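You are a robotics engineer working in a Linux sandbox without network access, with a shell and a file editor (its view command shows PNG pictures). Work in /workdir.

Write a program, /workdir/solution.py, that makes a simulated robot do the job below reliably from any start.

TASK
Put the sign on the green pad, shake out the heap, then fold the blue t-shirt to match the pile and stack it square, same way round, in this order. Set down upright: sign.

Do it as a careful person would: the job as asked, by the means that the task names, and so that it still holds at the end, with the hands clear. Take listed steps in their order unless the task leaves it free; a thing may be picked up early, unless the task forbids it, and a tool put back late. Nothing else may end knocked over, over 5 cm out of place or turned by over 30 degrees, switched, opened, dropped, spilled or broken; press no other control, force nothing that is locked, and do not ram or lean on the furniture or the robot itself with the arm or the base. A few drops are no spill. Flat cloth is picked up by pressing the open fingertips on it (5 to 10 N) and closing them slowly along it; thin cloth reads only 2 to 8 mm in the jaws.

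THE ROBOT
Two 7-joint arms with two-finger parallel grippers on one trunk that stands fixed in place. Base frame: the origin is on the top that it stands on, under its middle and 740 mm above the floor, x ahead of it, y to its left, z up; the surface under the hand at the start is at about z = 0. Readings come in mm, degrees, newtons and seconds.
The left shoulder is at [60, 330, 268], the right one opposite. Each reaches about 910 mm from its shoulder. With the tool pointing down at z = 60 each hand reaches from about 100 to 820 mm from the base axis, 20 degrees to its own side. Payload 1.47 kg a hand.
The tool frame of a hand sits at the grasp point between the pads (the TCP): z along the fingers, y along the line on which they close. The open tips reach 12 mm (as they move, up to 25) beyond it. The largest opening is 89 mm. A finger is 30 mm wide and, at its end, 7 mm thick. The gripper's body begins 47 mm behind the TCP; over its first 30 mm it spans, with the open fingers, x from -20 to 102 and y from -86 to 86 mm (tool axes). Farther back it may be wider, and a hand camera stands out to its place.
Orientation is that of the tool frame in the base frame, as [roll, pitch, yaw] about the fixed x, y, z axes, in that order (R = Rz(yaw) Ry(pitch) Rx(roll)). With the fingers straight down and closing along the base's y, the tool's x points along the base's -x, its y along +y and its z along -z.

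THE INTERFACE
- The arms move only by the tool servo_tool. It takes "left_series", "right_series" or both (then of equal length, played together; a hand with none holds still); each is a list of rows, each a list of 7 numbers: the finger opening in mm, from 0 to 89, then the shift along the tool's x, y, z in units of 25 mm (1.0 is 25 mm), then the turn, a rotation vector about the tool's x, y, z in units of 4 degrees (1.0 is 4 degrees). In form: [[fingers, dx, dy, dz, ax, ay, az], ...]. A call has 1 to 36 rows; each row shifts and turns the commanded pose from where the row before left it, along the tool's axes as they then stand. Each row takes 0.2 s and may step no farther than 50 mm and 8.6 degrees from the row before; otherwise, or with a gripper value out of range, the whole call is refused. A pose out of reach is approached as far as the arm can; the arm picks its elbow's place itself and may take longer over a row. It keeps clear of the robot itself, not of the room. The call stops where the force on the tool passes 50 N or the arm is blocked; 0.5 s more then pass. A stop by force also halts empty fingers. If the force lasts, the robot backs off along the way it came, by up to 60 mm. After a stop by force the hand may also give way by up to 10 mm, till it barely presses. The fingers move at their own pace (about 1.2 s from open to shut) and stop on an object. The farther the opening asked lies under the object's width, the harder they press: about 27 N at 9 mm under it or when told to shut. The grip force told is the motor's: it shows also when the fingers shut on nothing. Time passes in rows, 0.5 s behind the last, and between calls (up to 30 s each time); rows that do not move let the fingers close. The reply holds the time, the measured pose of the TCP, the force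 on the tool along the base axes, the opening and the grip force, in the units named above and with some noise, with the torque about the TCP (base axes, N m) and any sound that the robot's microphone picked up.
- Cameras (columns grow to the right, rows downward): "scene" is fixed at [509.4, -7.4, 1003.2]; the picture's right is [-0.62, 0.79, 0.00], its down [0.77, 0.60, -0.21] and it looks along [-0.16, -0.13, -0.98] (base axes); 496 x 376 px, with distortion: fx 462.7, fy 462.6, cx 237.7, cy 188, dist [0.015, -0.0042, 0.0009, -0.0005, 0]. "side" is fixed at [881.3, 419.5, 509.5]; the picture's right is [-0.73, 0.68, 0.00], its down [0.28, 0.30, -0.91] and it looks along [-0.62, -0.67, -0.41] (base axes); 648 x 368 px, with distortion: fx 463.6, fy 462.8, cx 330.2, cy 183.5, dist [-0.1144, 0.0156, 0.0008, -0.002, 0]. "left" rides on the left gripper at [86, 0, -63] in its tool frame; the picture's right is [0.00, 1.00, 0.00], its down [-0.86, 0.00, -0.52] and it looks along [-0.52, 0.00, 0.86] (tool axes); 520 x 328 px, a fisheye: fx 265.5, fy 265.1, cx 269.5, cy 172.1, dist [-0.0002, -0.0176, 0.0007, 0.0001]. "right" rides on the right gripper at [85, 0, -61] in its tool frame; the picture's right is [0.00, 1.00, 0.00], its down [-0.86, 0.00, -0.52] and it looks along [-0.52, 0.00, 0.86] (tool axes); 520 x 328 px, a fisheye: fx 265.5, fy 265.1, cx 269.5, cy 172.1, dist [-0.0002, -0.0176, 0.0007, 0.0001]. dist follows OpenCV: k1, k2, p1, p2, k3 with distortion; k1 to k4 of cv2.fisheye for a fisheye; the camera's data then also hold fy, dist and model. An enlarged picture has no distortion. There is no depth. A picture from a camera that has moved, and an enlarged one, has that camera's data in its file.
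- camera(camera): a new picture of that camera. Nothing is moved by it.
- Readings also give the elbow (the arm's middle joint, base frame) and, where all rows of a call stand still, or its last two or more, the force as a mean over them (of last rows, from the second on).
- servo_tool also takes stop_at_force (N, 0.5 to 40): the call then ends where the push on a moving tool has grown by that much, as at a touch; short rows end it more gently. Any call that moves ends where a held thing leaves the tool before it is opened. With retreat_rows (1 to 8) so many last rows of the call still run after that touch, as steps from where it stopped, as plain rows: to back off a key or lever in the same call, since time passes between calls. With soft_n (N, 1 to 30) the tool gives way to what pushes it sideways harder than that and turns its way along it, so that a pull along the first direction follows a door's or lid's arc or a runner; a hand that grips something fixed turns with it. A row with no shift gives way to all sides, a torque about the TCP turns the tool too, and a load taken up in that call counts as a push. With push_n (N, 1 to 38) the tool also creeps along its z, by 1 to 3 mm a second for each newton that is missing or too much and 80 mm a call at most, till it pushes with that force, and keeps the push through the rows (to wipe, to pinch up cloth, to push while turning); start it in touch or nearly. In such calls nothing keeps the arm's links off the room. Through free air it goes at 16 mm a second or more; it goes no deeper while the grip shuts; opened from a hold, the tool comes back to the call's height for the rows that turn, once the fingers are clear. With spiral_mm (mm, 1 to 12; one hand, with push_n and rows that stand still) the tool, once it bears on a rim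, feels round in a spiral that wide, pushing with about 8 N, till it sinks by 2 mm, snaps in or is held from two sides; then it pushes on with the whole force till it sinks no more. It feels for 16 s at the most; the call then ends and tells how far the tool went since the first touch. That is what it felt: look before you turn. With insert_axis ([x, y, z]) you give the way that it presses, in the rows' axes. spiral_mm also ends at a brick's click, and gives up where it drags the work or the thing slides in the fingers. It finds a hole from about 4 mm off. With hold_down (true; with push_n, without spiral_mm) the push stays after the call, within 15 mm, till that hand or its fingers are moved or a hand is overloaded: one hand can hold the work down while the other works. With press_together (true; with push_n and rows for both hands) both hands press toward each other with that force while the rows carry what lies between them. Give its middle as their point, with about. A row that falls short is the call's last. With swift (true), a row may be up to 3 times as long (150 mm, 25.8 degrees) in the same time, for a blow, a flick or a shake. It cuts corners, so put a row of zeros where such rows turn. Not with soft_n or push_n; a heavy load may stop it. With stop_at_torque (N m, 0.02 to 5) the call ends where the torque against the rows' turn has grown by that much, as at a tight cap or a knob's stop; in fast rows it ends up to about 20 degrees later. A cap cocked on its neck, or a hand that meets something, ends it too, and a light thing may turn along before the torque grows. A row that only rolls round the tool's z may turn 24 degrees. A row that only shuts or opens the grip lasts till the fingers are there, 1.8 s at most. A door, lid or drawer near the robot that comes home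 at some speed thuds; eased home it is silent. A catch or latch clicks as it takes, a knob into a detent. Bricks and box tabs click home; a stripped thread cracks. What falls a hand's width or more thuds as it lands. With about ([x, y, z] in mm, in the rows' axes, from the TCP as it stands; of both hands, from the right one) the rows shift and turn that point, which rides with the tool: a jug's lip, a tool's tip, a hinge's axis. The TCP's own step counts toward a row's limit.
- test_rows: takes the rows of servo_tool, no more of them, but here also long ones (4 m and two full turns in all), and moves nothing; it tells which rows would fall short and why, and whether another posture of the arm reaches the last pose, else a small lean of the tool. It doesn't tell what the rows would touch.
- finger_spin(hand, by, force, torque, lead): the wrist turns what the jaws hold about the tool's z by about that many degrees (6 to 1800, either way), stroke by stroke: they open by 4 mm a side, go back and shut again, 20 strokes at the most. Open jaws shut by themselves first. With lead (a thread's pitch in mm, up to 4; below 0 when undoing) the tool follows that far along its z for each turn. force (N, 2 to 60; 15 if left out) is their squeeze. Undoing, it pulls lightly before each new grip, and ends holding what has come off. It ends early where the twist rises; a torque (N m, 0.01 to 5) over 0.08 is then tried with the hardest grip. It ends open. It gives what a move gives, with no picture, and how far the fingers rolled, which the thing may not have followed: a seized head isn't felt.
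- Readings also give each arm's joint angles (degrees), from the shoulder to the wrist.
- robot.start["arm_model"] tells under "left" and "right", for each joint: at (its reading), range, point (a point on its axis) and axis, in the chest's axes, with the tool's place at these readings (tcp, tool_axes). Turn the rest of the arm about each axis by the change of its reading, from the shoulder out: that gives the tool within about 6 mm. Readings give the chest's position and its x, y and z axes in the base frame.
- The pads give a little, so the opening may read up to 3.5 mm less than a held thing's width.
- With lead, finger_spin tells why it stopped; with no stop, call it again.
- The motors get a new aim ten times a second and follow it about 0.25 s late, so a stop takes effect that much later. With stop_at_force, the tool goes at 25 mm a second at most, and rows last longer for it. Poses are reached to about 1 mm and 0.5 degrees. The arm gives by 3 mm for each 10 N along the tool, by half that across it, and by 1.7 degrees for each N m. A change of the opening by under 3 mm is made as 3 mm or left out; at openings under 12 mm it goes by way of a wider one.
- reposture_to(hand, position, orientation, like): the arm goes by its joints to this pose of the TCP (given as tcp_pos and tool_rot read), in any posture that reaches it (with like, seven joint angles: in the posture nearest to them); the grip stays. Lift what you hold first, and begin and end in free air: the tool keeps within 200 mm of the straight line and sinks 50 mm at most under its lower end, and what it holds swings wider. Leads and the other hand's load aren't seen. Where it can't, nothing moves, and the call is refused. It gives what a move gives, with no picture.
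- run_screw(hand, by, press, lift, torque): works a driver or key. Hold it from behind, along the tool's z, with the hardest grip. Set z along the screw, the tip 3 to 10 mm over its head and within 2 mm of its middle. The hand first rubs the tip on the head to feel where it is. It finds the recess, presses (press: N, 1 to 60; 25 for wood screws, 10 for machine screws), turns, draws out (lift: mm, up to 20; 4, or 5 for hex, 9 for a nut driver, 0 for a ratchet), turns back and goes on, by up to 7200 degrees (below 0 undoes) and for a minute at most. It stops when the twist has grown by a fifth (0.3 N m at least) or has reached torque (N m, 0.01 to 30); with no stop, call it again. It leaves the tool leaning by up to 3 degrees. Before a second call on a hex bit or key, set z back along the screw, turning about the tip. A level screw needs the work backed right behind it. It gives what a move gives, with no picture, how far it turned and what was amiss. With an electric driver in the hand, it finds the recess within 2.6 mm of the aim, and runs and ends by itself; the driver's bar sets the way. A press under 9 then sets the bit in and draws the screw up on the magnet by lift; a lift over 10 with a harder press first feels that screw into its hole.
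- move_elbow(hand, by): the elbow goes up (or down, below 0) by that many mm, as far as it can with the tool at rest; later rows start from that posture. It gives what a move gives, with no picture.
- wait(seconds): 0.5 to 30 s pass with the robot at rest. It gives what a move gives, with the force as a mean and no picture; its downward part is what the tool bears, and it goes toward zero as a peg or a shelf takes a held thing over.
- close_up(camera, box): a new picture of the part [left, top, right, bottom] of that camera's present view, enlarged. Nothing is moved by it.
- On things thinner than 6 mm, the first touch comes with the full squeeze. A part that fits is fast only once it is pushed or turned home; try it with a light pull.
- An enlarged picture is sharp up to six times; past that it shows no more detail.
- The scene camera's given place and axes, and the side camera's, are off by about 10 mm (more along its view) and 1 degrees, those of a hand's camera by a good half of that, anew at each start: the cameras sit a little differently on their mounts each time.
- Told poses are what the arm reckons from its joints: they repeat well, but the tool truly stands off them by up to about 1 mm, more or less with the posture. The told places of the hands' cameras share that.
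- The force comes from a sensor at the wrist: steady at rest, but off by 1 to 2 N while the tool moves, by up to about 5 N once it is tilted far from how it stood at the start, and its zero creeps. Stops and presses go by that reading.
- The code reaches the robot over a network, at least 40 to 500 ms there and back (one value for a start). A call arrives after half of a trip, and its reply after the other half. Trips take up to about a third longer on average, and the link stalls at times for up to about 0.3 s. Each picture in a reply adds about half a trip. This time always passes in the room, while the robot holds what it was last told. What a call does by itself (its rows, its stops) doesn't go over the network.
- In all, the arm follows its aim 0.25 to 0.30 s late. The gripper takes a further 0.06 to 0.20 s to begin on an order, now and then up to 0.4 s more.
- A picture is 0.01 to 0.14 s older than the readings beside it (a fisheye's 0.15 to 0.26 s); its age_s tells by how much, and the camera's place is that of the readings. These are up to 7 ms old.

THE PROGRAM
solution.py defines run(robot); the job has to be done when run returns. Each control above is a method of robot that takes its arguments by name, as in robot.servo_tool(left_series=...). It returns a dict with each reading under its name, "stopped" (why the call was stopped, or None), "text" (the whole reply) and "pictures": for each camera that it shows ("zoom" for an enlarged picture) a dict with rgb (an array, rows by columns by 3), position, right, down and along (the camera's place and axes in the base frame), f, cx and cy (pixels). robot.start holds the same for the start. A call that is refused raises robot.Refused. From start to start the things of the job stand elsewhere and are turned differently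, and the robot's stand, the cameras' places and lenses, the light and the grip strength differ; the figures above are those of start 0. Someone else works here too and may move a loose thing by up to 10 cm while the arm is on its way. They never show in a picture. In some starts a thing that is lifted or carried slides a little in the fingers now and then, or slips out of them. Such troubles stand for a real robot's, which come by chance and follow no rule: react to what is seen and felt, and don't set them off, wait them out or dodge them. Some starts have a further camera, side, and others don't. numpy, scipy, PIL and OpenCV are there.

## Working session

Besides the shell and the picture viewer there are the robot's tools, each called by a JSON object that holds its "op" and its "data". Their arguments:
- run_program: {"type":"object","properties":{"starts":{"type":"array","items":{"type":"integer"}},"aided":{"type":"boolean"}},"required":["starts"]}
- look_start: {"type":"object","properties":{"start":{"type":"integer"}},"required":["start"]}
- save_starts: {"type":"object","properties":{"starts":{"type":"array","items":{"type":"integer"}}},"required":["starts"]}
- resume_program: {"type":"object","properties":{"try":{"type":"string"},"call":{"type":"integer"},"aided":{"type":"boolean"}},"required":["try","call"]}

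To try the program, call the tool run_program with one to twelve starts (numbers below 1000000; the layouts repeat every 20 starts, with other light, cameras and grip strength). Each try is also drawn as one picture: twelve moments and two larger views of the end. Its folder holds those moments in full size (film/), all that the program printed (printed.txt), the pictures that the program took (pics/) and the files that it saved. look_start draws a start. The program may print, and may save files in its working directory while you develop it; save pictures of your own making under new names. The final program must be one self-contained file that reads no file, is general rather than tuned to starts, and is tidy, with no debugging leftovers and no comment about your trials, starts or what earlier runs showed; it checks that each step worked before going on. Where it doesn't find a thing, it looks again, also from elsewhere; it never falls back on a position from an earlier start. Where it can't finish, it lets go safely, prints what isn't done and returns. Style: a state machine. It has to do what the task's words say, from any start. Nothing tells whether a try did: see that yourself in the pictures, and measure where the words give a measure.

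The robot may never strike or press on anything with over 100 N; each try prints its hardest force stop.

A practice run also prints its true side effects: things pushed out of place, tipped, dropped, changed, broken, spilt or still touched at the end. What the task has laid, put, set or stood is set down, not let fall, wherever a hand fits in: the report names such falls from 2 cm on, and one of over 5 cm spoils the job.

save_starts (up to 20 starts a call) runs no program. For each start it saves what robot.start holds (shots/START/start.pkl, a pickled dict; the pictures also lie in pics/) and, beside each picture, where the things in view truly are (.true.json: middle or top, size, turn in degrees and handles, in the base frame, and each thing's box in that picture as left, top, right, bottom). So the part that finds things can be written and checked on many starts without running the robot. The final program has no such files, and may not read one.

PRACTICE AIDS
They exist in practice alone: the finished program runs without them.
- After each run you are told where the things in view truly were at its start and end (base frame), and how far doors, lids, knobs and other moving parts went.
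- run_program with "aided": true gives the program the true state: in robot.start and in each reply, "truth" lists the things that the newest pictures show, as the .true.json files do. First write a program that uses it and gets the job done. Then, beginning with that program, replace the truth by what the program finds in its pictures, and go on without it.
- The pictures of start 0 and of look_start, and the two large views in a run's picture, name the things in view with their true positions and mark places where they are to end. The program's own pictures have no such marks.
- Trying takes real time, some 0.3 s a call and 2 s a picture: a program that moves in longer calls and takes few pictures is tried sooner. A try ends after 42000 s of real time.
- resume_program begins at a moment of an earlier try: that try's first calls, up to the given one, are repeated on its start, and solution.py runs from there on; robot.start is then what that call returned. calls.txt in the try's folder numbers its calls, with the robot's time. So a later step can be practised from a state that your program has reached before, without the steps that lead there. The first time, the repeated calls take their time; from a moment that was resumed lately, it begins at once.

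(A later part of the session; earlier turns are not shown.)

```bash
cd /workdir; sed -n '/== check_sign/,$p' runs/011_start0/log.txt | sed 's/F\[[^]]*\] w[0-9.]*//g' | cut -c1-250 | tail -n +6 | grep -v "^      n" ; for s in 1 2 3 4 5; do echo == $s; sed -n '/== check_sign/,$p' runs/011_start$s/log.txt | sed 's/F\[[^]]*\] w[0-9.]*//g' | grep -A1 -E "reach|stopped|sound" | cut -c1-330; done;  grep -E "^      n (63|72|85|87|90|98|101|103|105|107) " runs/011_start0/log.txt | sed 's/\.0//g'
```

```text
 #37 run real 227 t=52.4  | l [223, 399, 109, -90, 0, 0]  | r [207, -202, 111, -60, 0, 0] 
 #38 run real 233 t=54.5  | l [374, 265, 520, -12, 22, -4]  | r [367, -68, 520, 41, 19, 16] 
 #39 run real 241 t=56.9  | l [570, 379, 18, -88, 0, 0]  | r [590, -213, 18, 92, 0, 0] 
 #40 run real 256 t=61.6  | l [559, 399, 641, -90, 38, 5]  | r [560, -219, 641, 90, 37, 8] 
 #41 run real 271 t=66.6  | l [205, 391, 18, -90, -5, -2]  | r [204, -209, 20, 90, 0, 0] 
 #42 run real 278 t=68.5  | l [205, 391, 106, -90, 0, 0]  | r [204, -209, 107, 90, 0, 0] 
 #43 run real 284 t=70.6  | l [375, 260, 520, -12, 19, -4]  | r [347, -70, 521, 42, 18, 16] 
 #44 run real 291 t=73.1  | l [623, 294, 19, -90, 0, 0]  | r [543, -213, 18, 90, 0, 0] 
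 #45 run real 301 t=76.4  | l [357, 295, 25, -90, 0, 0]  | r [434, -213, 25, 90, 0, 0] 
 #46 run real 308 t=78.6  | l [321, 294, 115, -90, 0, 0]  | r [399, -213, 115, 90, 0, 0] 
 #47 run real 315 t=80.5  | l [379, 250, 520, -14, 15, -3]  | r [310, -71, 521, 46, 17, 17] 
 #48 run real 322 t=83.6  | l [445, -207, 17, -9, 0, 0]  | r [239, -212, 19, 1, 0, 0] 
 #49 run real 328 t=86.5  | l [446, -219, 340, -9, 10, -13]  | r [237, -223, 341, 1, 0, 0] 
 #50 run real 336 t=89.8  | l [442, 118, 175, -9, 0, 0]  | r [232, 114, 177, 1, 0, 0] 
 #51 run real 340 t=91.9  | l [442, 153, 176, -9, 0, 0]  | r [232, 148, 177, 1, 0, 0] 
 #52 run real 345 t=94.1  | r [426, -392, 431, -10, 24, -4] 
 #53 run real 351 t=96.0  | l [379, 251, 521, -14, 15, -3]  | r [310, -72, 521, 46, 17, 17] 
 #54 run real 357 t=98.1  | l [232, 169, 175, 1, 0, 0]  | r [433, 171, 176, 11, 0, 0] 
 #56 run real 370 t=101.4  | l [233, -42, 420, 1, 0, 0]  | r [438, -40, 422, 11, 0, 0] 
 #57 run real 383 t=105.9  | l [547, -315, 346, -91, 25, -33]  | r [541, -523, 346, -81, 0, 0] 
 #59 run real 395 t=109.5  | l [294, -310, 73, -91, 0, 0]  | r [286, -516, 74, -81, 0, 0] 
 #61 run real 405 t=112.6  | l [243, -309, 162, -91, 0, 0]  | r [235, -516, 163, -82, 0, 0] 
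 #62 run real 413 t=115.1  | l [330, 201, 401, -20, 0, 0]  | r [370, -419, 501, -16, 17, -5] 
== 1
== 2
== 3
== 4
 #54 run real 380 t=100.5  right hand out of reach, approached as far as the arm can: row 9 (row 9: the arm would meet the other arm; short by 9.0 mm and 4.0 degrees) | l [233, 169, 175, 21, 0, 0]  | r [429, 166, 183, -155, 0, 0] 
      n 98 {'left': [231.0, 168.0, 175.0, 21.0, 0.0, -0.0], 'right': [433.0, 171.0, 175.0, -159.0, 0.0, 0.0]} [[5.8, -57.8, 31.7, 159.1, 26.7, 75.8, 38.0], [97.7, 73.3, -98.9, 74.4, 76.1, 102.5, 175.4]]
 #56 run real 388 t=101.8  left hand out of reach, approached as far as the arm can: row 1 (row 1: the arm would meet the other arm; short by 25.0 mm and 1.0 degrees) | l [233, 168, 175, 21, 0, 0]  | r [436, 145, 176, -159, 0, 0] 
      n 101 {} [[5.8, -57.7, 31.8, 159.0, 26.9, 75.7, 38.1], [97.2, 80.3, -106.7, 78.6, 83.4, 108.0, 175.3]]
 #57 run real 392 t=102.7  left hand out of reach, approached as far as the arm can: row 1 (row 1: the arm would meet the other arm; short by 26.0 mm and 3.0 degrees) | l [234, 162, 179, 20, 0, 0]  | r [436, 108, 194, -163, 0, 0] 
      n 103 {} [[6.0, -56.8, 31.7, 158.0, 27.0, 75.6, 37.5], [99.4, 78.8, -108.5, 85.2, 80.0, 109.1, 174.2]]
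 #59 run real 405 t=106.2  left hand out of reach, approached as far as the arm can: row 7 (row 7: the arm would meet the other arm; short by 22.0 mm and 4.0 degrees) | l [337, 5, 220, -10, 8, -10]  | r [475, -124, 236, -196, 0, 0] 
      n 105 {'left': [291.0, -311.0, 73.0, -71.0, 0.0, -0.0], 'right': [286.0, -517.0, 73.0, -251.0, 0.0, -0.0]} [[21.0, -21.5, 26.0, 137.3, 14.0, 49.7, 28.8], [92.7, 78.0, -118.1, 107.5, 68.6, 112.0, 173.9]]
 #61 run real 417 t=109.0  left hand out of reach, approached as far as the arm can: row 4 (row 4: the arm would meet the other arm; short by 4.0 mm and 1.0 degrees) | l [334, -5, 216, -12, 8, -10]  | r [466, -140, 230, -198, 0, 0] 
      n 107 {'left': [241.0, -310.0, 163.0, -71.0, 0.0, -0.0], 'right': [236.0, -516.0, 163.0, -251.0, 0.0, -0.0]} [[21.2, -19.6, 27.2, 136.2, 12.9, 49.4, 28.7], [95.4, 76.2, -117.1, 111.7, 66.0, 108.9, 174.5]]
== 5
      n 63 {'left': [223, 398, 20, -90, -2, -1], 'right': [207, -203, 20, -60, 0, 0]} [[16.9, -66.4, -67.4, 180.3, -66.4, 67.3, -73.5], [67.5, -44.6, -46, 181.1, -46.6, 43.6, 128.6]]
      n 72 {'left': [204, 390, 18, -90, -6, -2], 'right': [204, -210, 18, 90, 0, 0]} [[13.1, -61.5, -61.9, 181.4, -58.8, 65.3, -77.3], [86.3, -78.7, -76.2, 178.8, -76.1, 78.8, -4.8]]
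      n 85 {'left': [444, -209, 18, -9, 0, -0], 'right': [240, -213, 18, 1, 0, 0]} [[34.4, 54.8, 31.2, 72.6, -29.4, 60.6, 60], [70.2, -40.1, -54.6, 176.4, -51.1, 42.2, 64.7]]
      n 87 {} [[31, 31.3, 38.7, 62.8, -22.3, 76, 56.1], [77.8, -59.4, -21.5, 132.9, -18.7, 103.8, 60.8]]
      n 90 {'left': [441, 117, 175, -9, 0, -0], 'right': [233, 114, 175, 1, 0, 0]} [[-3.5, -5.3, 31.9, 126.7, 3.2, 57.8, 17.4], [94.1, 3, -25.8, 118.2, 1.7, 59.1, 66.5]]
      n 98 {'left': [231, 168, 175, 1, 0, -0], 'right': [433, 171, 175, 11, 0, 0]} [[4.5, -58.6, 32.4, 159.1, 27.9, 76.3, 16.7], [82.8, 39.2, -43.8, 76.4, 26.8, 74.8, 27.9]]
      n 101 {} [[-14.1, -23.9, 58.5, 89.8, 20.4, 102.2, 47.4], [88.6, 8.3, -57.9, 74.7, 7, 100.7, 21.6]]
      n 103 {} [[22.7, 52.2, 64.1, 56.3, -60.5, 53.7, -15.5], [98.2, -27.2, -98.7, 81.1, -26.9, 94.2, 77.9]]
      n 105 {'left': [291, -311, 73, -91, 0, -0], 'right': [286, -517, 73, -81, 0, -0]} [[42.1, 64.2, 57, 60.5, -51, 77.7, -0.6], [23.7, -49, -66.7, 158.1, -53, 60.2, 81.8]]
      n 107 {'left': [241, -310, 163, -91, 0, -0], 'right': [236, -516, 163, -81, 0, -0]} [[44.3, 57.4, 62.1, 59.5, -48.5, 86.2, 2.9], [10.1, -64.3, -46.7, 156, -41.5, 81.6, 74.2]]
```

```bash
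cd /workdir && ls && cat mk.sh && cat e6.py && wc -l src/*.py
```

```text
__pycache__
e1.py
e2.py
e3.py
e4.py
e5.py
e6.py
e7.py
flags
load.txt
mk.sh
mock.py
mont.py
pics
runs
shots
solution.py
src
start0
t1.py
t2.py
tools.py
v
wall.txt
#!/bin/bash
cd /workdir; rm -f flags/*; cat src/base.py src/see.py src/job.py src/dev.py "$@" > solution.py; python3 -m py_compile solution.py
V = dict(closing=(1, 1, .5, 0), tilt=7, line=5, extra=25, sleeve=310, take=31, sweep=35, length=356, twists=(0, 10), depth=50, jaw=70, push=8, open=50, sweep2=50)
V.update({0: dict(),
          1: dict(sweep=0, sweep2=0, open=70, take=22),
          6: dict(depth=55, jaw=84, take=22, push=9),
          2: dict(depth=65, jaw=56, length=362, open=40, sweep2=70, take=26),
          11: dict(depth=45, jaw=60, length=348, push=6, sweep=20, sweep2=30),
          15: dict(depth=75, jaw=44, length=365, open=36, sweep2=70, take=15)}.get(START, {}))
@guarded
def run(robot):
    robot = Rec(robot, 7800)
    job = Job(robot); say(V)
    drive(job, job.survey)
  192 src/base.py
   83 src/dev.py
  477 src/job.py
  345 src/see.py
 1097 total
```

```bash
cd /workdir && cat src/base.py
```

```text
"""Puts the sign on its pad, shakes out the heaped t-shirt, folds it like the pile and stacks it there."""
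import math

import cv2
import numpy as np
from scipy import ndimage, optimize, signal, spatial
from scipy.spatial.transform import Rotation

# The robot. Lengths are in mm and angles in degrees, in the base frame.
HANDS = ("left", "right")
SIDE = {"left": 1.0, "right": -1.0}
OTHER = {"left": "right", "right": "left"}
SHOULDER = {"left": np.array([60.0, 330.0, 268.0]), "right": np.array([60.0, -330.0, 268.0])}
DOWN = np.diag([-1.0, 1.0, -1.0])
OPEN = 89.0
TIP = 25.0
WRIST = (272.0, 76.0)


def vec(*values):
    return np.array(values, float)


def unit(v):
    v = np.asarray(v, float)
    return v / max(np.linalg.norm(v), 1e-9)


def gap(a, b):
    return math.hypot(a[0] - b[0], a[1] - b[1])


def heading(v):
    return math.degrees(math.atan2(v[1], v[0]))


def toward(degrees):
    return vec(math.cos(math.radians(degrees)), math.sin(math.radians(degrees)))


def wrap(degrees, period=360.0):
    return (degrees + period / 2) % period - period / 2


def turned(points, degrees):
    c, s = toward(degrees)
    return np.asarray(points, float) @ np.array([[c, s], [-s, c]])


def pose(xy, z, twist, lean=(0.0, 0.0)):
    """Place of the shut fingertips, heading of the hand's camera side, and lean of the fingers from plumb."""
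    return vec(xy[0], xy[1], z, twist, lean[0], lean[1])


def tool_axes(p):
    swing = Rotation.from_rotvec([p[5], -p[4], 0], degrees=True)
    return (swing * Rotation.from_euler("z", p[3] - 180, degrees=True)).as_matrix() @ DOWN


def radial(hand, xy):
    return heading(np.asarray(xy[:2]) - SHOULDER[hand][:2])


def wrist_reach(hand, xy, z, lean):
    c, s = toward(lean)
    return math.hypot(max(gap(xy, SHOULDER[hand]) - WRIST[0] * s - WRIST[1] * c, 0),
                      z + WRIST[0] * c - WRIST[1] * s - SHOULDER[hand][2])


def reach(hand, xy, z, twist=None, lean=0.0, limits=(112.0, 615.0)):
    """A pose that leans to or from the shoulder no more than the arm's length asks for."""
    out = radial(hand, xy)
    leans = sorted(lean + np.arange(-30.0, 121.0 - lean, 2.0), key=lambda a: abs(a - lean))
    lengths = np.array([wrist_reach(hand, xy, z, a) for a in leans])
    lean = leans[np.argmin(np.abs(lengths - np.clip(lengths, *limits)))]
    return pose(xy, z, out if twist is None else twist, toward(out) * lean)


def twist_for(hand, xy, closing):
    """The twist that shuts the fingers along a heading, with the camera facing away from the shoulder."""
    out = radial(hand, xy)
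    return out + wrap(closing + 90 - out, 180)


class Arms:
    """Turns paths of poses into rows and remembers where each hand was sent."""

    def __init__(self, robot):
        self.robot = robot
        self.last = robot.start
        self.grip = {h: OPEN for h in HANDS}
        self.aim = {}
        for h in HANDS:
            twist = radial(h, robot.start[h + "_tcp_pos"]) + SIDE[h] * robot.start[h + "_joint angles"][6]
            self.aim[h] = self.measured(h, twist)

    def axes(self, hand):
        return Rotation.from_euler("xyz", self.last[hand + "_tool_rot"], degrees=True).as_matrix()

    def measured(self, hand, twist):
        r = self.axes(hand)
        lean = unit(r[:2, 2]) * math.degrees(math.acos(np.clip(-r[2, 2], -1, 1)))
        x = Rotation.from_rotvec([-lean[1], lean[0], 0], degrees=True).apply(r[:, 0])
        tip = np.array(self.last[hand + "_tcp_pos"]) + TIP * r[:, 2]
        return pose(tip, tip[2], twist + wrap(heading(x) - twist), lean)

    def width(self, hand):
        return self.last[hand + "_gripper_width"]

    def at_height(self, hand, z):
        return reach(hand, self.aim[hand], z, self.aim[hand][3])

    def tracks(self, legs, step):
        """A leg is {hand: pose, "grip": {hand: opening}, "step": mm a row, "rows": least number of rows}."""
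        hands = [h for h in HANDS if any(h in leg or h in leg.get("grip", ()) for leg in legs)]
        now = {h: np.append(self.aim[h], self.grip[h]) for h in hands}
        out = {h: [] for h in hands}
        for leg in legs:
            goal = {h: np.append(leg.get(h, now[h][:6]), leg.get("grip", {}).get(h, now[h][6])) for h in hands}
            pace, n = leg.get("step", step), leg.get("rows", 1)
            for h in hands:
                goal[h][2] = max(goal[h][2], 0.0)
                way = [tool_axes(now[h] + (goal[h] - now[h]) * k / 8) for k in range(9)]
                spin = 8 * max(Rotation.from_matrix(r.T @ s).magnitude() for r, s in zip(way, way[1:]))
                n = max(n, math.ceil(np.linalg.norm(goal[h][:3] - now[h][:3]) / pace),
                        math.ceil(math.degrees(spin) / (8.0 if pace <= 45 else min(pace / 4, 23.0))))
            for h in hands:
                out[h] += [np.append((now[h] + (goal[h] - now[h]) * k / n)[:6], goal[h][6]) for k in range(1, n + 1)]
            now = goal
        return out

    def rows(self, hand, track):
        out, r = [], tool_axes(self.aim[hand])
        p = self.aim[hand][:3] - TIP * r[:, 2]
        for row in track:
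            s = tool_axes(row)
            q = row[:3] - TIP * s[:, 2]
            out.append([float(row[6]), *(r.T @ (q - p) / 25).tolist(),
                        *(Rotation.from_matrix(r.T @ s).as_rotvec(degrees=True) / 4).tolist()])
            p, r = q, s
        return out

    def go(self, *legs, step=45.0, **options):
        """Plays the legs and tells whether they ran to their end."""
        if max(leg.get("step", step) for leg in legs) > 45:
            options["swift"] = True
        tracks = self.tracks(legs, step)
        for k in range(0, len(next(iter(tracks.values()))), 36):
            part = {h: t[k:k + 36] for h, t in tracks.items()}
            self.last = self.robot.servo_tool(**{h + "_series": self.rows(h, t) for h, t in part.items()}, **options)
            plain = not self.last["stopped"] and "push_n" not in options and "out of reach" not in self.last["text"]
            for h, t in part.items():
                real = self.measured(h, t[-1][3])
                miss = np.abs(real - t[-1][:6])
                self.aim[h] = t[-1][:6] if plain and miss[:3].max() < 6 and miss[3:].max() < 2 else real
                self.grip[h] = t[-1][6]
            log(self, "go", list(part))  # dev
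            if self.last["stopped"]:
                return False
        return True


class Camera:
    """A picture and its lens; fix is a small turn (degrees) and shift of the camera along its own axes."""

    def __init__(self, picture, fix=np.zeros(6)):
        self.picture = picture
        self.rgb = np.asarray(picture["rgb"])
        axes = np.array([picture["right"], picture["down"], picture["along"]], float)
        self.pos = np.array(picture["position"], float) + fix[3:] @ axes
        self.axes = Rotation.from_rotvec(fix[:3], degrees=True).as_matrix() @ axes
        self.f = vec(picture["f"], picture.get("fy", picture["f"]))
        self.c = vec(picture["cx"], picture["cy"])
        self.dist = np.array(picture.get("dist", np.zeros(5)), float)
        self.fisheye = picture.get("model") == "fisheye"

    def project(self, points):
        q = (np.asarray(points, float) - self.pos) @ self.axes.T
        k = self.dist
        if self.fisheye:
            r = np.hypot(q[..., 0], q[..., 1]) + 1e-9
            t = np.minimum(np.arctan2(r, q[..., 2]), 1.6)
            s = t * np.polyval([k[3], k[2], k[1], k[0], 1], t * t) / r
            x, y = q[..., 0] * s, q[..., 1] * s
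        else:
            u, v = (q[..., i] / np.maximum(q[..., 2], 1e-3) for i in (0, 1))
            r2 = np.minimum(u * u + v * v, 1.6)
            g = np.polyval([k[4], k[1], k[0], 1], r2)
            x = u * g + 2 * k[2] * u * v + k[3] * (r2 + 2 * u * u)
            y = v * g + k[2] * (r2 + 2 * v * v) + 2 * k[3] * u * v
        return np.stack([x, y], -1) * self.f + self.c
```

```bash
cd /workdir && cat src/job.py
```

```text
class Slipped(Exception):
    """A hand has lost the cloth, or was stopped while it carried it."""


def pair(middle, z, span, twists, direction=90.0, tilt=0.0):
    """Poses of both hands, a span apart; the left one lies in the given direction from the right one."""
    level_span, rise = span / 2 * toward(tilt)
    return {h: reach(h, middle + SIDE[h] * level_span * toward(direction), z - SIDE[h] * rise, twist)
            for h, twist in zip(HANDS, twists)}


def shake(poses):
    """Legs that jerk the hands down and up twice."""
    return [{"rows": 1}] + [{**{h: p - [0, 0, drop, 0, 0, 0] for h, p in poses.items()}, "step": 140}
                            for drop in (130, 0, 130, 0)] + [{"rows": 2}]


class Job:
    """Each state is a method that returns the next state."""

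    def __init__(self, robot):
        self.arms = Arms(robot)
        self.eyes = Eyes(self.arms)
        self.visits = {}
        self.todo = ["put the sign on the pad", "shake out the heap", "fold the t-shirt", "stack it on the pile"]
        self.pile = self.pad = self.sign = self.spot = None
        self.cloth = self.lie = None
        self.pile_top = 40.0
        self.far_edge = None
        self.rope_twist = -80.0

    # Finding things

    def survey(self):
        n = self.visits["survey"] - 1
        cameras = self.eyes.look_from({"left": reach("left", (340 + 50 * n, 200 - 70 * n), 560, 0, 25),
                                       "right": reach("right", (340 + 50 * n, -380 + 70 * n), 560, 0, 25)})
        if not self.find_pile(cameras):
            return self.survey
        spot = orange_spot(cameras[1], np.append(self.pile.centre, self.pile_top), 130)
        if spot is not None:
            shots = list(zip(HANDS, cameras))
            for views in CALIBRATION_VIEWS:
                poses = {h: self.eyes.aimed(h, spot + offset, twist, spot, aside)
                         for h, (offset, twist, aside) in zip(HANDS, views)}
                shots += zip(HANDS, self.eyes.look_from(poses))
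            spot = self.eyes.calibrate(shots, spot)
            if spot is not None:
                self.spot, self.pile_top = spot[:2], spot[2]
        cameras = self.eyes.look_from({"left": self.eyes.over("left", (420, 200)),
                                       "right": self.eyes.over("right", self.pile.place((40, 0)), 430)})
        if not self.find_pile(cameras[1:]):
            return self.survey
        table = blobs(morph(TopView(cameras, 0).bare, cv2.MORPH_OPEN, 10), 0)[0]
        self.far_edge = np.percentile([GRID[table[:, k], k, 0].max() for k in np.flatnonzero(table.sum(0) > 200)], 20)
        say("far edge", self.far_edge)  # dev
        return self.fetch_sign

    def find_pile(self, cameras):
        """The green pad, and the pile: the blue rectangle next to it."""
        pads = [Box.around(m) for m in blobs(TopView(cameras, PAD_TOP).green, 2500)]
        piles = [(Box.around(m), m) for m in blobs(morph(TopView(cameras, self.pile_top - 6).blue, cv2.MORPH_OPEN, 12), 6e4)]
        pairs = [(gap(pad.centre, pile.centre), pad, pile, mask) for pad in pads for pile, mask in piles
                 if pad.size[0] < 200 and area(mask) > 0.8 * pile.size.prod()]
        if not pairs:
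            return False
        _, self.pad, self.pile, mask = min(pairs, key=lambda pair: pair[0])
        say("pad", self.pad.centre.round(), self.pad.size.round(), round(self.pad.heading, 1), "pile", self.pile.centre.round(), self.pile.size.round(), round(self.pile.heading, 1))  # dev
        return True

    def look_at_pile(self):
        return self.find_pile(self.eyes.look_from({"right": self.eyes.over("right", self.pile.place((90, 20)), 430)}))

    def find_sign(self, cameras, base=0.0):
        """The sign's footprint: where it shows both at the level of its foot and at that of its top."""
        low, high = (morph(TopView(cameras, base + z).red, cv2.MORPH_CLOSE, 6) for z in (2, SIGN_SIZE[2] - 2))
        masks = blobs(ndimage.binary_fill_holes(low) & ndimage.binary_fill_holes(high), 600)
        boxes = [box for box in map(Box.around, masks) if box.size[0] < 130]
        say("sign", [(b.centre.round(), b.size.round(), round(b.heading, 1)) for b in boxes])  # dev
        return min(boxes, key=lambda box: np.abs(box.size - SIGN_SIZE[:2]).sum(), default=None)

    # The sign

    def fetch_sign(self):
        arms, n = self.arms, self.visits["fetch_sign"] - 1
        if self.sign is None:
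            self.sign = self.find_sign(self.eyes.look_from({"right": self.eyes.over("right", (520, -180 + 120 * wrap(n, 3)))}))
            if self.sign is None:
                return self.fetch_sign
        twist = 80 + wrap(self.sign.heading - 80, 180)
        before, self.sign = self.sign, self.find_sign(self.hover(self.sign.centre, twist))
        if self.sign is None or gap(self.sign.centre, before.centre) > 25:
            return self.fetch_sign
        twist += wrap(self.sign.heading - twist, 180)
        arms.go({"right": reach("right", self.sign.centre, 52, twist), "step": 50}, {"rows": 1})
        if arms.go({"right": reach("right", self.sign.centre, GRASP_HEIGHT, twist)}, step=6, stop_at_force=6):
            arms.go({"grip": {"right": SIGN_SIZE[1] - 7}})
            if self.holds_sign():
                return self.place_sign
        return self.leave_sign(70)

    def hover(self, xy, twist):
        self.arms.go({"right": reach("right", xy, 160, twist), "grip": {"right": 70}, "step": 110}, {"rows": 3})
        return [self.eyes.look("right")]

    def holds_sign(self):
        return self.arms.last["right_grasp_force"] > 5 and abs(self.arms.width("right") - SIGN_SIZE[1] + 1) < 5

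    def place_sign(self):
        """Carries the sign low, clear of the pile, and lowers it till the pad bears it."""
        arms = self.arms
        away = toward(self.pad.heading + 90)
        away *= np.sign(away @ (self.pad.centre - self.pile.centre))
        goal, now = self.pad.centre + 6 * away, arms.aim["right"]
        twist, z = now[3] + wrap(self.pad.heading - now[3], 180), GRASP_HEIGHT + PAD_TOP + 19
        lane = self.pad.place((np.clip(self.pad.local(now)[0], -130, 130), 0)) + 20 * away
        if arms.go({"right": arms.at_height("right", z), "step": 10}, {"right": reach("right", lane, z, twist)},
                   {"right": reach("right", goal + 14 * away, z, twist)}, {"right": reach("right", goal, z, twist)},
                   step=25) and self.holds_sign():
            arms.go({"right": arms.at_height("right", z - 26)}, step=2, stop_at_force=2.5)
        return self.leave_sign(SIGN_SIZE[1] + 9)

    def leave_sign(self, opening):
        arms = self.arms
        arms.go({"grip": {"right": opening}, "rows": 4}, {"right": arms.at_height("right", 75), "step": 25})
        return self.check_sign

    def check_sign(self):
        now = self.arms.aim["right"]
        cameras = self.hover(now, now[3])
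        self.look_at_pile()
        self.sign = self.find_sign(cameras, PAD_TOP * (gap(now, self.pad.centre) < 60))
        if self.sign is None or (np.abs(self.pad.local(self.sign.centre)) > self.pad.size / 2 - [35, 11]).any():
            return self.fetch_sign
        if abs(self.sign.size[1] - SIGN_SIZE[1]) < 8:
            self.todo.remove("put the sign on the pad")
        return self.study

    # Handling cloth

    def holds(self, *hands):
        return all(self.arms.grip[h] == 0 and self.arms.width(h) > 1 for h in hands)

    def pinch(self, grabs, jaw=50.0, surface=0.0, clear=100.0, push=6):
        """Presses the open fingertips on the cloth and shuts them along it; a grab is a place and a twist."""
        arms = self.arms
        low = {h: reach(h, xy, surface + 4, twist, limits=(100, 635)) for h, (xy, twist) in grabs.items()}
        high = {h: reach(h, p, surface + clear, p[3]) for h, p in low.items()}
        arms.go({**high, "grip": dict.fromkeys(low, jaw), "step": 100}, {"rows": 1}, {**low, "step": 40})
        if any(gap(arms.aim[h], p) > 10 or arms.aim[h][2] > p[2] + 40 for h, p in low.items()):
            return False
        if not arms.go(*[{"grip": dict.fromkeys(low, jaw * share)} for share in V["closing"]], push_n=push):
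            arms.go({"grip": dict.fromkeys(low, 0)})
        return self.holds(*low)

    def let_go(self, *hands, opening=36, sweep=np.zeros(2)):
        """Opens and rises; a sweep of the fingers lays the pinched-up edge flat."""
        arms = self.arms

        def at(share, rise):
            return {h: reach(h, arms.aim[h][:2] + share * sweep, arms.aim[h][2] + rise, arms.aim[h][3]) for h in hands}
        arms.go({"grip": dict.fromkeys(hands, opening), "rows": 3}, *[{**at(0.8, 6), "step": 20}] * int(sweep.any()), at(1, 90))

    def carry(self, *legs, **options):
        held = [h for h in HANDS if self.holds(h)]
        if not (self.arms.go(*legs, **options) or "stop_at_force" in options) or not self.holds(*held):
            raise Slipped

    def span(self):
        return np.linalg.norm(self.arms.aim["left"][:3] - self.arms.aim["right"][:3])

    def stretch(self, most):
        """Draws the hands apart till the cloth between them is taut; returns their distance."""
        aim = self.arms.aim
        apart = np.append(unit(aim["left"][:3] - aim["right"][:3]) * most / 2, [0, 0, 0])
        self.carry({h: aim[h] + SIDE[h] * apart for h in HANDS}, step=4.5, stop_at_force=3)
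        say("span", round(self.span()))  # dev
        return self.span() - 4

    def find_cloth(self, cameras, z):
        view = TopView(cameras, z)
        on_table = GRID[..., 0] < self.far_edge
        view.bare &= on_table
        masks = blobs(view.blue & on_table & ~self.pile.region(25), 5000)
        self.view = view  # dev
        return Cloth(view, masks[0]) if masks else None

    def see_cloth(self, places=None, z=520.0, possible=lambda lie: True):
        """Looks down on the given places and fits the flat t-shirt's outline to the cloth."""
        places = places or {"left": (400, 260), "right": (400, -40)}
        self.cloth = self.find_cloth(self.eyes.look_from({h: self.eyes.over(h, xy, z) for h, xy in places.items()}), 4)
        self.lie = self.cloth and Lie.find(self.cloth, possible)
        picture(self, self.view)  # dev
        return self.cloth

    def see_packet(self):
        places = {"left": (340, 260), "right": (340, -40)}
        self.cloth = self.find_cloth(self.eyes.look_from({h: self.eyes.over(h, xy) for h, xy in places.items()}), 10)
        packet = self.cloth and Packet(self.cloth, 90.0)
        self.lie = None; picture(self, self.view)  # dev
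        say("packet", packet.centre.round(), packet.size.round(), round(packet.heading, 1), round(packet.excess))  # dev
        return packet

    def on_edge(self, lateral, end):
        """A place just inside the shoulder's edge (end 1) or the hem (end -1), as they really lie."""
        lie = self.lie.at_end(end)
        along = end * toward(lie.turn + 90)
        height = np.interp(abs(lateral), *SHOULDER_LINE.T) if end > 0 else -LENGTH
        edge = self.cloth.edge(lie.place((lateral, height)), along, 70)
        return None if edge is None else edge - along * (24 if end > 0 else 18)

    def line_grabs(self, laterals):
        """Grabs at both ends of a line along the t-shirt, with the fingers shutting across it."""
        places = {h: self.on_edge(lateral, SIDE[h]) for h, lateral in laterals.items()}
        if any(xy is None or not 178 < gap(xy, SHOULDER[h]) < 720 for h, xy in places.items()):
            return None
        return {h: (xy, twist_for(h, xy, self.lie.turn) if h == "right" else self.lie.turn - 90) for h, xy in places.items()}

    # Shaking out

    def study(self):
        """Looks at the loose t-shirt and chooses the next step."""
        if not self.see_cloth():
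            return self.study
        lie = self.lie
        if lie and lie.score > 600 and lie.face_up:
            if abs(lie.turn) < 20 and lie.shows((0, 0), 130) > 0.6 and lie.covered(130, -45, -620) > 0.97:
                return self.turn_over
            if -20 < lie.turn < 75 and lie.shows((-SEAM, -60), 70) > 0.6:
                return self.take_side
        return self.take_tip

    def take_tip(self):
        """Takes the wearer's left sleeve by its end, or else what sticks out most, with the left hand."""
        if self.visits["take_tip"] > 1: flag(self)  # dev
        lie, tips = self.lie, self.cloth.tips()
        if lie and lie.score > 600:
            ends = [SLEEVE_END * [side, 1] for side in ((1, -1) if lie.face_up else (-1, 1))]
            tips = [self.cloth.corner(lie.place(end), unit(lie.place(end) - lie.place(SPOT)))
                    for end in ends if lie.shows(end, 60) > 0.7] + tips
        xy, inward = next((tip for tip in tips if 180 < gap(tip[0], SHOULDER["left"]) < 720), tips[0])
        out = radial("left", xy)
        twist = out + wrap(heading(inward) - out)
        twist, self.rope_twist = (twist, -80) if abs(twist - out) < 132 else (out + wrap(twist - out, 180), 100)
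        say("tip", xy.round(), round(heading(inward)), "twist", round(twist), self.rope_twist)  # dev
        self.arms.go({"right": pose((300, -420), 420, -20), "step": 110})
        if self.pinch({"left": (xy, twist)}, clear=180):
            return self.draw_out
        self.let_go("left")
        return self.study

    def draw_out(self):
        """Lets the t-shirt hang from one hand, shakes it and draws it out on the table like a rope."""
        arms = self.arms
        hand = "left" if self.holds("left") else "right"
        other, side = OTHER[hand], SIDE[hand]
        twist = self.rope_twist if hand == "left" else np.clip(arms.aim[hand][3], -100, 100)
        top = {hand: reach(hand, (LANE, 60 * side), 1020, twist - 50 * side)}
        self.carry({hand: arms.at_height(hand, max(arms.aim[hand][2], 250)), "step": 80},
                   {**top, other: pose((330, -400 * side), 420, -10 * side), "step": 100}, *shake(top))
        peek(self)  # dev
        first, last = ((LANE, -60), (LANE, 450)) if hand == "left" else ((LANE, 200), (LANE, -220))
        self.carry({hand: reach(hand, first, 790, twist - 50 * side)}, {hand: reach(hand, last, 370, twist)}, step=70)
        return self.take_end

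    def take_end(self):
        """The free hand takes the end that hung lowest: the corner across from the one that is held."""
        holder = "left" if self.holds("left") else "right"
        hand, held = OTHER[holder], self.arms.aim[holder]
        if not self.see_cloth({hand: (LANE, held[1] - SIDE[holder] * 440)}, 440):
            return self.draw_out
        xy, inward = self.cloth.grab(max(self.cloth.outline,
                                         key=lambda p: gap(p, held) * (SIDE[holder] * (held[1] - p[1]) > 0)))
        say("end", xy.round(), round(heading(inward)))  # dev
        if self.pinch({hand: (xy, twist_for(hand, xy, heading(inward)))}):
            return self.spread
        self.let_go(hand)
        return self.take_end

    def spread(self):
        """Shakes the t-shirt between both hands and lays it away from the robot."""
        arms = self.arms
        twists = [arms.aim[h][3] for h in HANDS]
        self.carry({h: arms.at_height(h, max(arms.aim[h][2], 300)) for h in HANDS},
                   pair(vec(450, 110), 680, self.span() + 60, twists), step=90)
        span = self.stretch(130)
        self.carry(*shake(pair(vec(450, 110), 680, span, twists)))
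        peek(self)  # dev
        y, far = span / 2 - 255, self.far_edge - 40
        self.carry(pair(vec(205, y), 540, span - 10, twists), pair(vec(200, y), 480, span - 10, twists),
                   pair(vec(300, y), 405, span - 10, twists), pair(vec(far - 5, y), 120, span - 25, twists),
                   {**pair(vec(far, y), 25, span - 35, twists), "step": 45}, step=70)
        self.let_go("left")
        return self.take_shoulder

    def take_shoulder(self):
        """The left hand takes the shoulder on the side whose hem corner the right hand holds."""
        held = self.arms.aim["right"]
        lie = self.see_cloth({"left": (330, 130)}, 480, lambda lie: gap(lie.place(HEM_CORNER * [-1, 1]), held) < 130) and self.lie
        grabs = lie and lie.score > 600 and lie.face_up and self.line_grabs({"left": -SEAM})
        if not grabs:
            self.let_go("right")
            return self.study
        if self.pinch(grabs):
            return self.lay_flat
        self.let_go("left")
        return self.take_shoulder

    def take_side(self):
        """Takes the shoulder and the hem corner on the near side."""
        grabs = self.line_grabs({"left": -SEAM})
        corner = self.lie.place(HEM_CORNER * [-1, 1])
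        xy, inward = self.cloth.corner(corner, unit(corner - self.lie.place((0, -LENGTH + 300))))
        if not grabs or gap(xy, corner) > 90 or gap(xy, SHOULDER["right"]) < 178:
            return self.take_tip
        if self.pinch({**grabs, "right": (xy, twist_for("right", xy, heading(inward)))}):
            return self.lay_flat
        self.let_go(*HANDS)
        return self.study

    def lay_flat(self):
        """Shakes the t-shirt by one side and draws it over the table's far edge toward the robot."""
        arms = self.arms
        twists = (-90, np.clip(arms.aim["right"][3] - self.lie.turn, -60, 90))

        def at(x, y, z, span, tilt=V["tilt"]):
            return pair(vec(x, y), z, span, twists, 88.5, tilt)
        self.carry({h: arms.at_height(h, 200) for h in HANDS}, at(480, 70, 680, self.span() + 30), step=90)
        span = self.stretch(110)
        self.carry(*shake(at(480, 70, 680, span)))
        peek(self)  # dev
        x, y = self.far_edge + 55, self.pile.centre[1] + self.pile.size[1] / 2 + 65 + span / 2
        self.carry(at(x, y, 610, span), at(x, y, 130, span), {**at(x - 175, y, 70, span, 0), "step": 50},
                   {**at(215, y, 20, span - 5, 0), "step": 50}, step=80)
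        self.let_go(*HANDS)
        return self.study

    def recover(self):
        """After a slip: one hand starts again with what it still holds."""
        flag(self)  # dev
        arms = self.arms
        held = [h for h in HANDS if self.holds(h)]
        self.let_go(*[h for h in HANDS if h not in held[:1]])
        return self.draw_out if held else self.study

    # Folding

    def turn_over(self):
        """Lifts the far fold line and lays the t-shirt face down with that side folded over."""
        if self.visits["turn_over"] == 1:  # dev
            self.todo.remove("shake out the heap")
        grabs = self.line_grabs(dict.fromkeys(HANDS, HALF_WIDTH + V["line"]))
        say("grabs", grabs and {h: (g[0].round(), self.lie.local(g[0]).round(), round(g[1])) for h, g in grabs.items()})  # dev
        if grabs is None or not self.pinch(grabs, 40):
            self.let_go(*HANDS)
            return self.study
        aim, span = self.arms.aim, self.span()
        start, twists = (aim["left"][:2] + aim["right"][:2]) / 2, [aim[h][3] - self.lie.turn for h in HANDS]
        far, y = self.far_edge + 55, self.pile.centre[1] + self.pile.size[1] / 2 + 65 + span / 2

        def at(x, z, extra=V["extra"]):
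            return pair(vec(x, y), z, span + extra, twists)
        self.carry(pair(start - [10, 0], 70, span + 10, twists), at(start[0] - 20, 330), at(560, 640), *shake(at(560, 640)), step=80)
        peek(self)  # dev
        self.carry(at(far, 580), at(far, 140), {**at(far - 175, 80), "step": 50}, {**at(300, 40), "step": 50},
                   {**at(self.far_edge - 450, 16, 8), "step": 35}, step=80)
        self.let_go(*HANDS)
        return self.fold_side

    def crease(self, side):
        """How far from the t-shirt's middle its near (side -1) or far (side 1) edge lies, from shoulder to hem."""
        lie = self.lie
        edges = [self.cloth.edge(lie.place((side * HALF_WIDTH, y)), side * toward(lie.turn), 130) for y in np.linspace(-80, -640, 15)]
        return np.array([0.0 if edge is None else side * lie.local(edge)[0] for edge in edges]).round()

    def fold_side(self):
        """Takes the far sleeve and hem corner and folds that side over."""
        self.see_cloth({"left": (380, 260), "right": (380, -40)}, possible=lambda lie: abs(lie.turn) < 25)
        lie, near = self.lie, self.crease(-1)
        say("near", near)  # dev
        across = toward(lie.turn)
        line = lie.place((np.clip(2 * HALF_WIDTH - np.median(near), HALF_WIDTH - 8, HALF_WIDTH + 12), 0))
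        lateral = min(V["sleeve"], lie.local((self.far_edge - 32, lie.place(SLEEVE_END)[1]))[0])
        corner = self.cloth.edge(lie.at_end(-1).place(HEM_CORNER + [0, 22]), across)
        places = {"left": self.on_edge(lateral, 1), "right": None if corner is None else corner - 22 * across}
        say("grabs", {h: (g.round(), lie.local(g).round()) for h, g in places.items()})  # dev
        twists = {"left": lie.turn - 90, "right": lie.turn + 90}
        if not self.pinch({h: (places[h], twists[h]) for h in HANDS}, 40):
            self.let_go(*HANDS)
            return self.fold_side
        start = {h: self.arms.aim[h][:2] for h in HANDS}

        def at(angle):
            c, s = toward(angle)
            flap = {h: (start[h] - line) @ across for h in HANDS}
            arm = {h: flap[h] - V["take"] * angle / 180 for h in HANDS}
            return {h: reach(h, start[h] + (arm[h] * c - flap[h]) * across, 4 + angle / 9 + 0.8 * arm[h] * s, twists[h]) for h in HANDS}
        self.carry(*[at(angle) for angle in range(30, 181, 30)], step=35)
        peek(self)  # dev
        self.let_go(*HANDS, sweep=-V["sweep"] * across)
        return self.fold_hem

    def fold_hem(self):
        """Lifts the hem, which draws the collar within reach of both hands, and folds it over."""
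        strip = self.see_packet()
        up, across = toward(strip.heading), toward(strip.heading - 90)
        twists = [strip.heading - 90 + twist for twist in (-10, 0)]
        hem = {h: self.cloth.edge(strip.place((-strip.size[0] / 2, -SIDE[h] * 102)), -up) for h in HANDS}
        if not self.pinch({h: (hem[h] + 22 * up, twist) for h, twist in zip(HANDS, twists)}, 40, 6):
            self.let_go(*HANDS)
            return self.fold_hem
        start, span = (self.arms.aim["left"][:2] + self.arms.aim["right"][:2]) / 2, self.span()

        def at(middle, z):
            return pair(middle, z, span + 4, twists, strip.heading - 90)
        self.carry(at(start + 15 * up, 100), at(start - 10 * up, 340), {"rows": 3})
        cloth = self.find_cloth([self.eyes.look("left")], 4)
        peek(self)  # dev
        outline = strip.local(cloth.outline)
        collar = outline[np.abs(outline[:, 1]) < 110, 0].max()
        self.cloth = cloth; picture(self, self.view); say("collar", strip.place((collar, 0)).round())  # dev
        crease, flap = collar - V["length"], strip.size[0] - V["length"] - 58
        self.carry(*[at(strip.place((crease + flap * c, 0)), 34 + flap * s)
                     for c, s in ((-0.1, 0.95), (0.35, 0.72), (0.72, 0.38), (0.93, 0.12), (1, 0))], step=35)
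        peek(self)  # dev
        self.let_go(*HANDS, sweep=V["sweep"] * up)
        return self.stack

    def stack(self):
        """Takes the packet through all layers at its open end, lets it hang and lays it face up on the pile."""
        self.look_at_pile()
        packet = self.see_packet()
        twists = [packet.heading - 90 + twist for twist in V["twists"]]
        if not self.pinch({h: (packet.below_collar(V["depth"], SIDE[h] * 101), twist) for h, twist in zip(HANDS, twists)},
                          V["jaw"], 14, push=V["push"]):
            self.let_go(*HANDS, opening=V["jaw"])
            return self.stack
        peek(self)  # dev
        pile, top, span = self.pile, self.pile_top, self.span()
        turn = pile.heading - packet.heading

        def at(middle, z, share=1.0):
            return pair(middle, z, span + 4, np.add(twists, share * turn), packet.heading + 90 + share * turn)
        hanging = packet.size[0] - V["depth"] - V["jaw"] / 2
        self.carry(at(packet.below_collar(V["depth"] + 25), 90, 0), at(packet.below_collar(V["depth"] + 150), 250, 0),
                   at(packet.below_collar(V["depth"] + 210), 420, 0), {"rows": 2})
        peek(self)  # dev
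        far = pile.size[0] / 2 - 5 - (372 - packet.size[0]) / 2
        self.carry(at(pile.place((-10, 160)), 420, 0.6), at(pile.place((far - 60, 0)), 400), {**at(pile.place((far - 10, 0)), top + hanging + 40), "step": 25}, {"rows": 2})
        peek(self)  # dev
        self.carry(at(pile.place((far - 10, 0)), top + hanging), at(pile.place((far - hanging + 45, 0)), top + 75),
                   {**at(pile.place((far - hanging + 4, 0)), top + 36), "step": 20}, step=35)
        peek(self)  # dev
        self.let_go(*HANDS, opening=V["open"], sweep=-V["sweep2"] * toward(pile.heading))
        return self.check_stack

    def check_stack(self):
        cameras = self.eyes.look_from({"left": pose((330, 200), 400, -20), "right": self.eyes.over("right", self.pile.place((-20, 0)), 500)})[1:]
        view = TopView(cameras, self.pile_top + 18)
        packet = Packet(Cloth(view, blobs(morph(view.blue, cv2.MORPH_OPEN, 8), 6e4)[0]), self.pile.heading + 180)
        say("stack", self.pile.local(packet.centre).round(), packet.size.round(), round(wrap(packet.heading - self.pile.heading - 180), 1), round(packet.excess))  # dev
        peek(self); self.arms.robot.camera(camera="scene")  # dev
        return None


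LANE = 420.0
SEAM = 198.0
HALF_WIDTH = 143.0
GRASP_HEIGHT = 15.0
CALIBRATION_VIEWS = (
    (((-100, 430, 330), 20, (0.5, -0.1)), ((-20, 0, 440), 50, (0.4, -0.1))),
    (((-40, 450, 470), -20, (0.7, -0.2)), ((-100, -170, 240), 20, (-0.5, -0.2))),
    (((-40, 430, 400), -45, (0.0, 0.0)), ((-20, 0, 160), 0, (0.0, -0.2))),
    (((40, 340, 240), -60, (0.5, -0.2)), ((-30, -40, 260), -55, (-0.4, 0.0))),
    (((20, 420, 270), -115, (-0.4, -0.1)), ((0, 20, 330), -100, (0.5, -0.2))),
)
```

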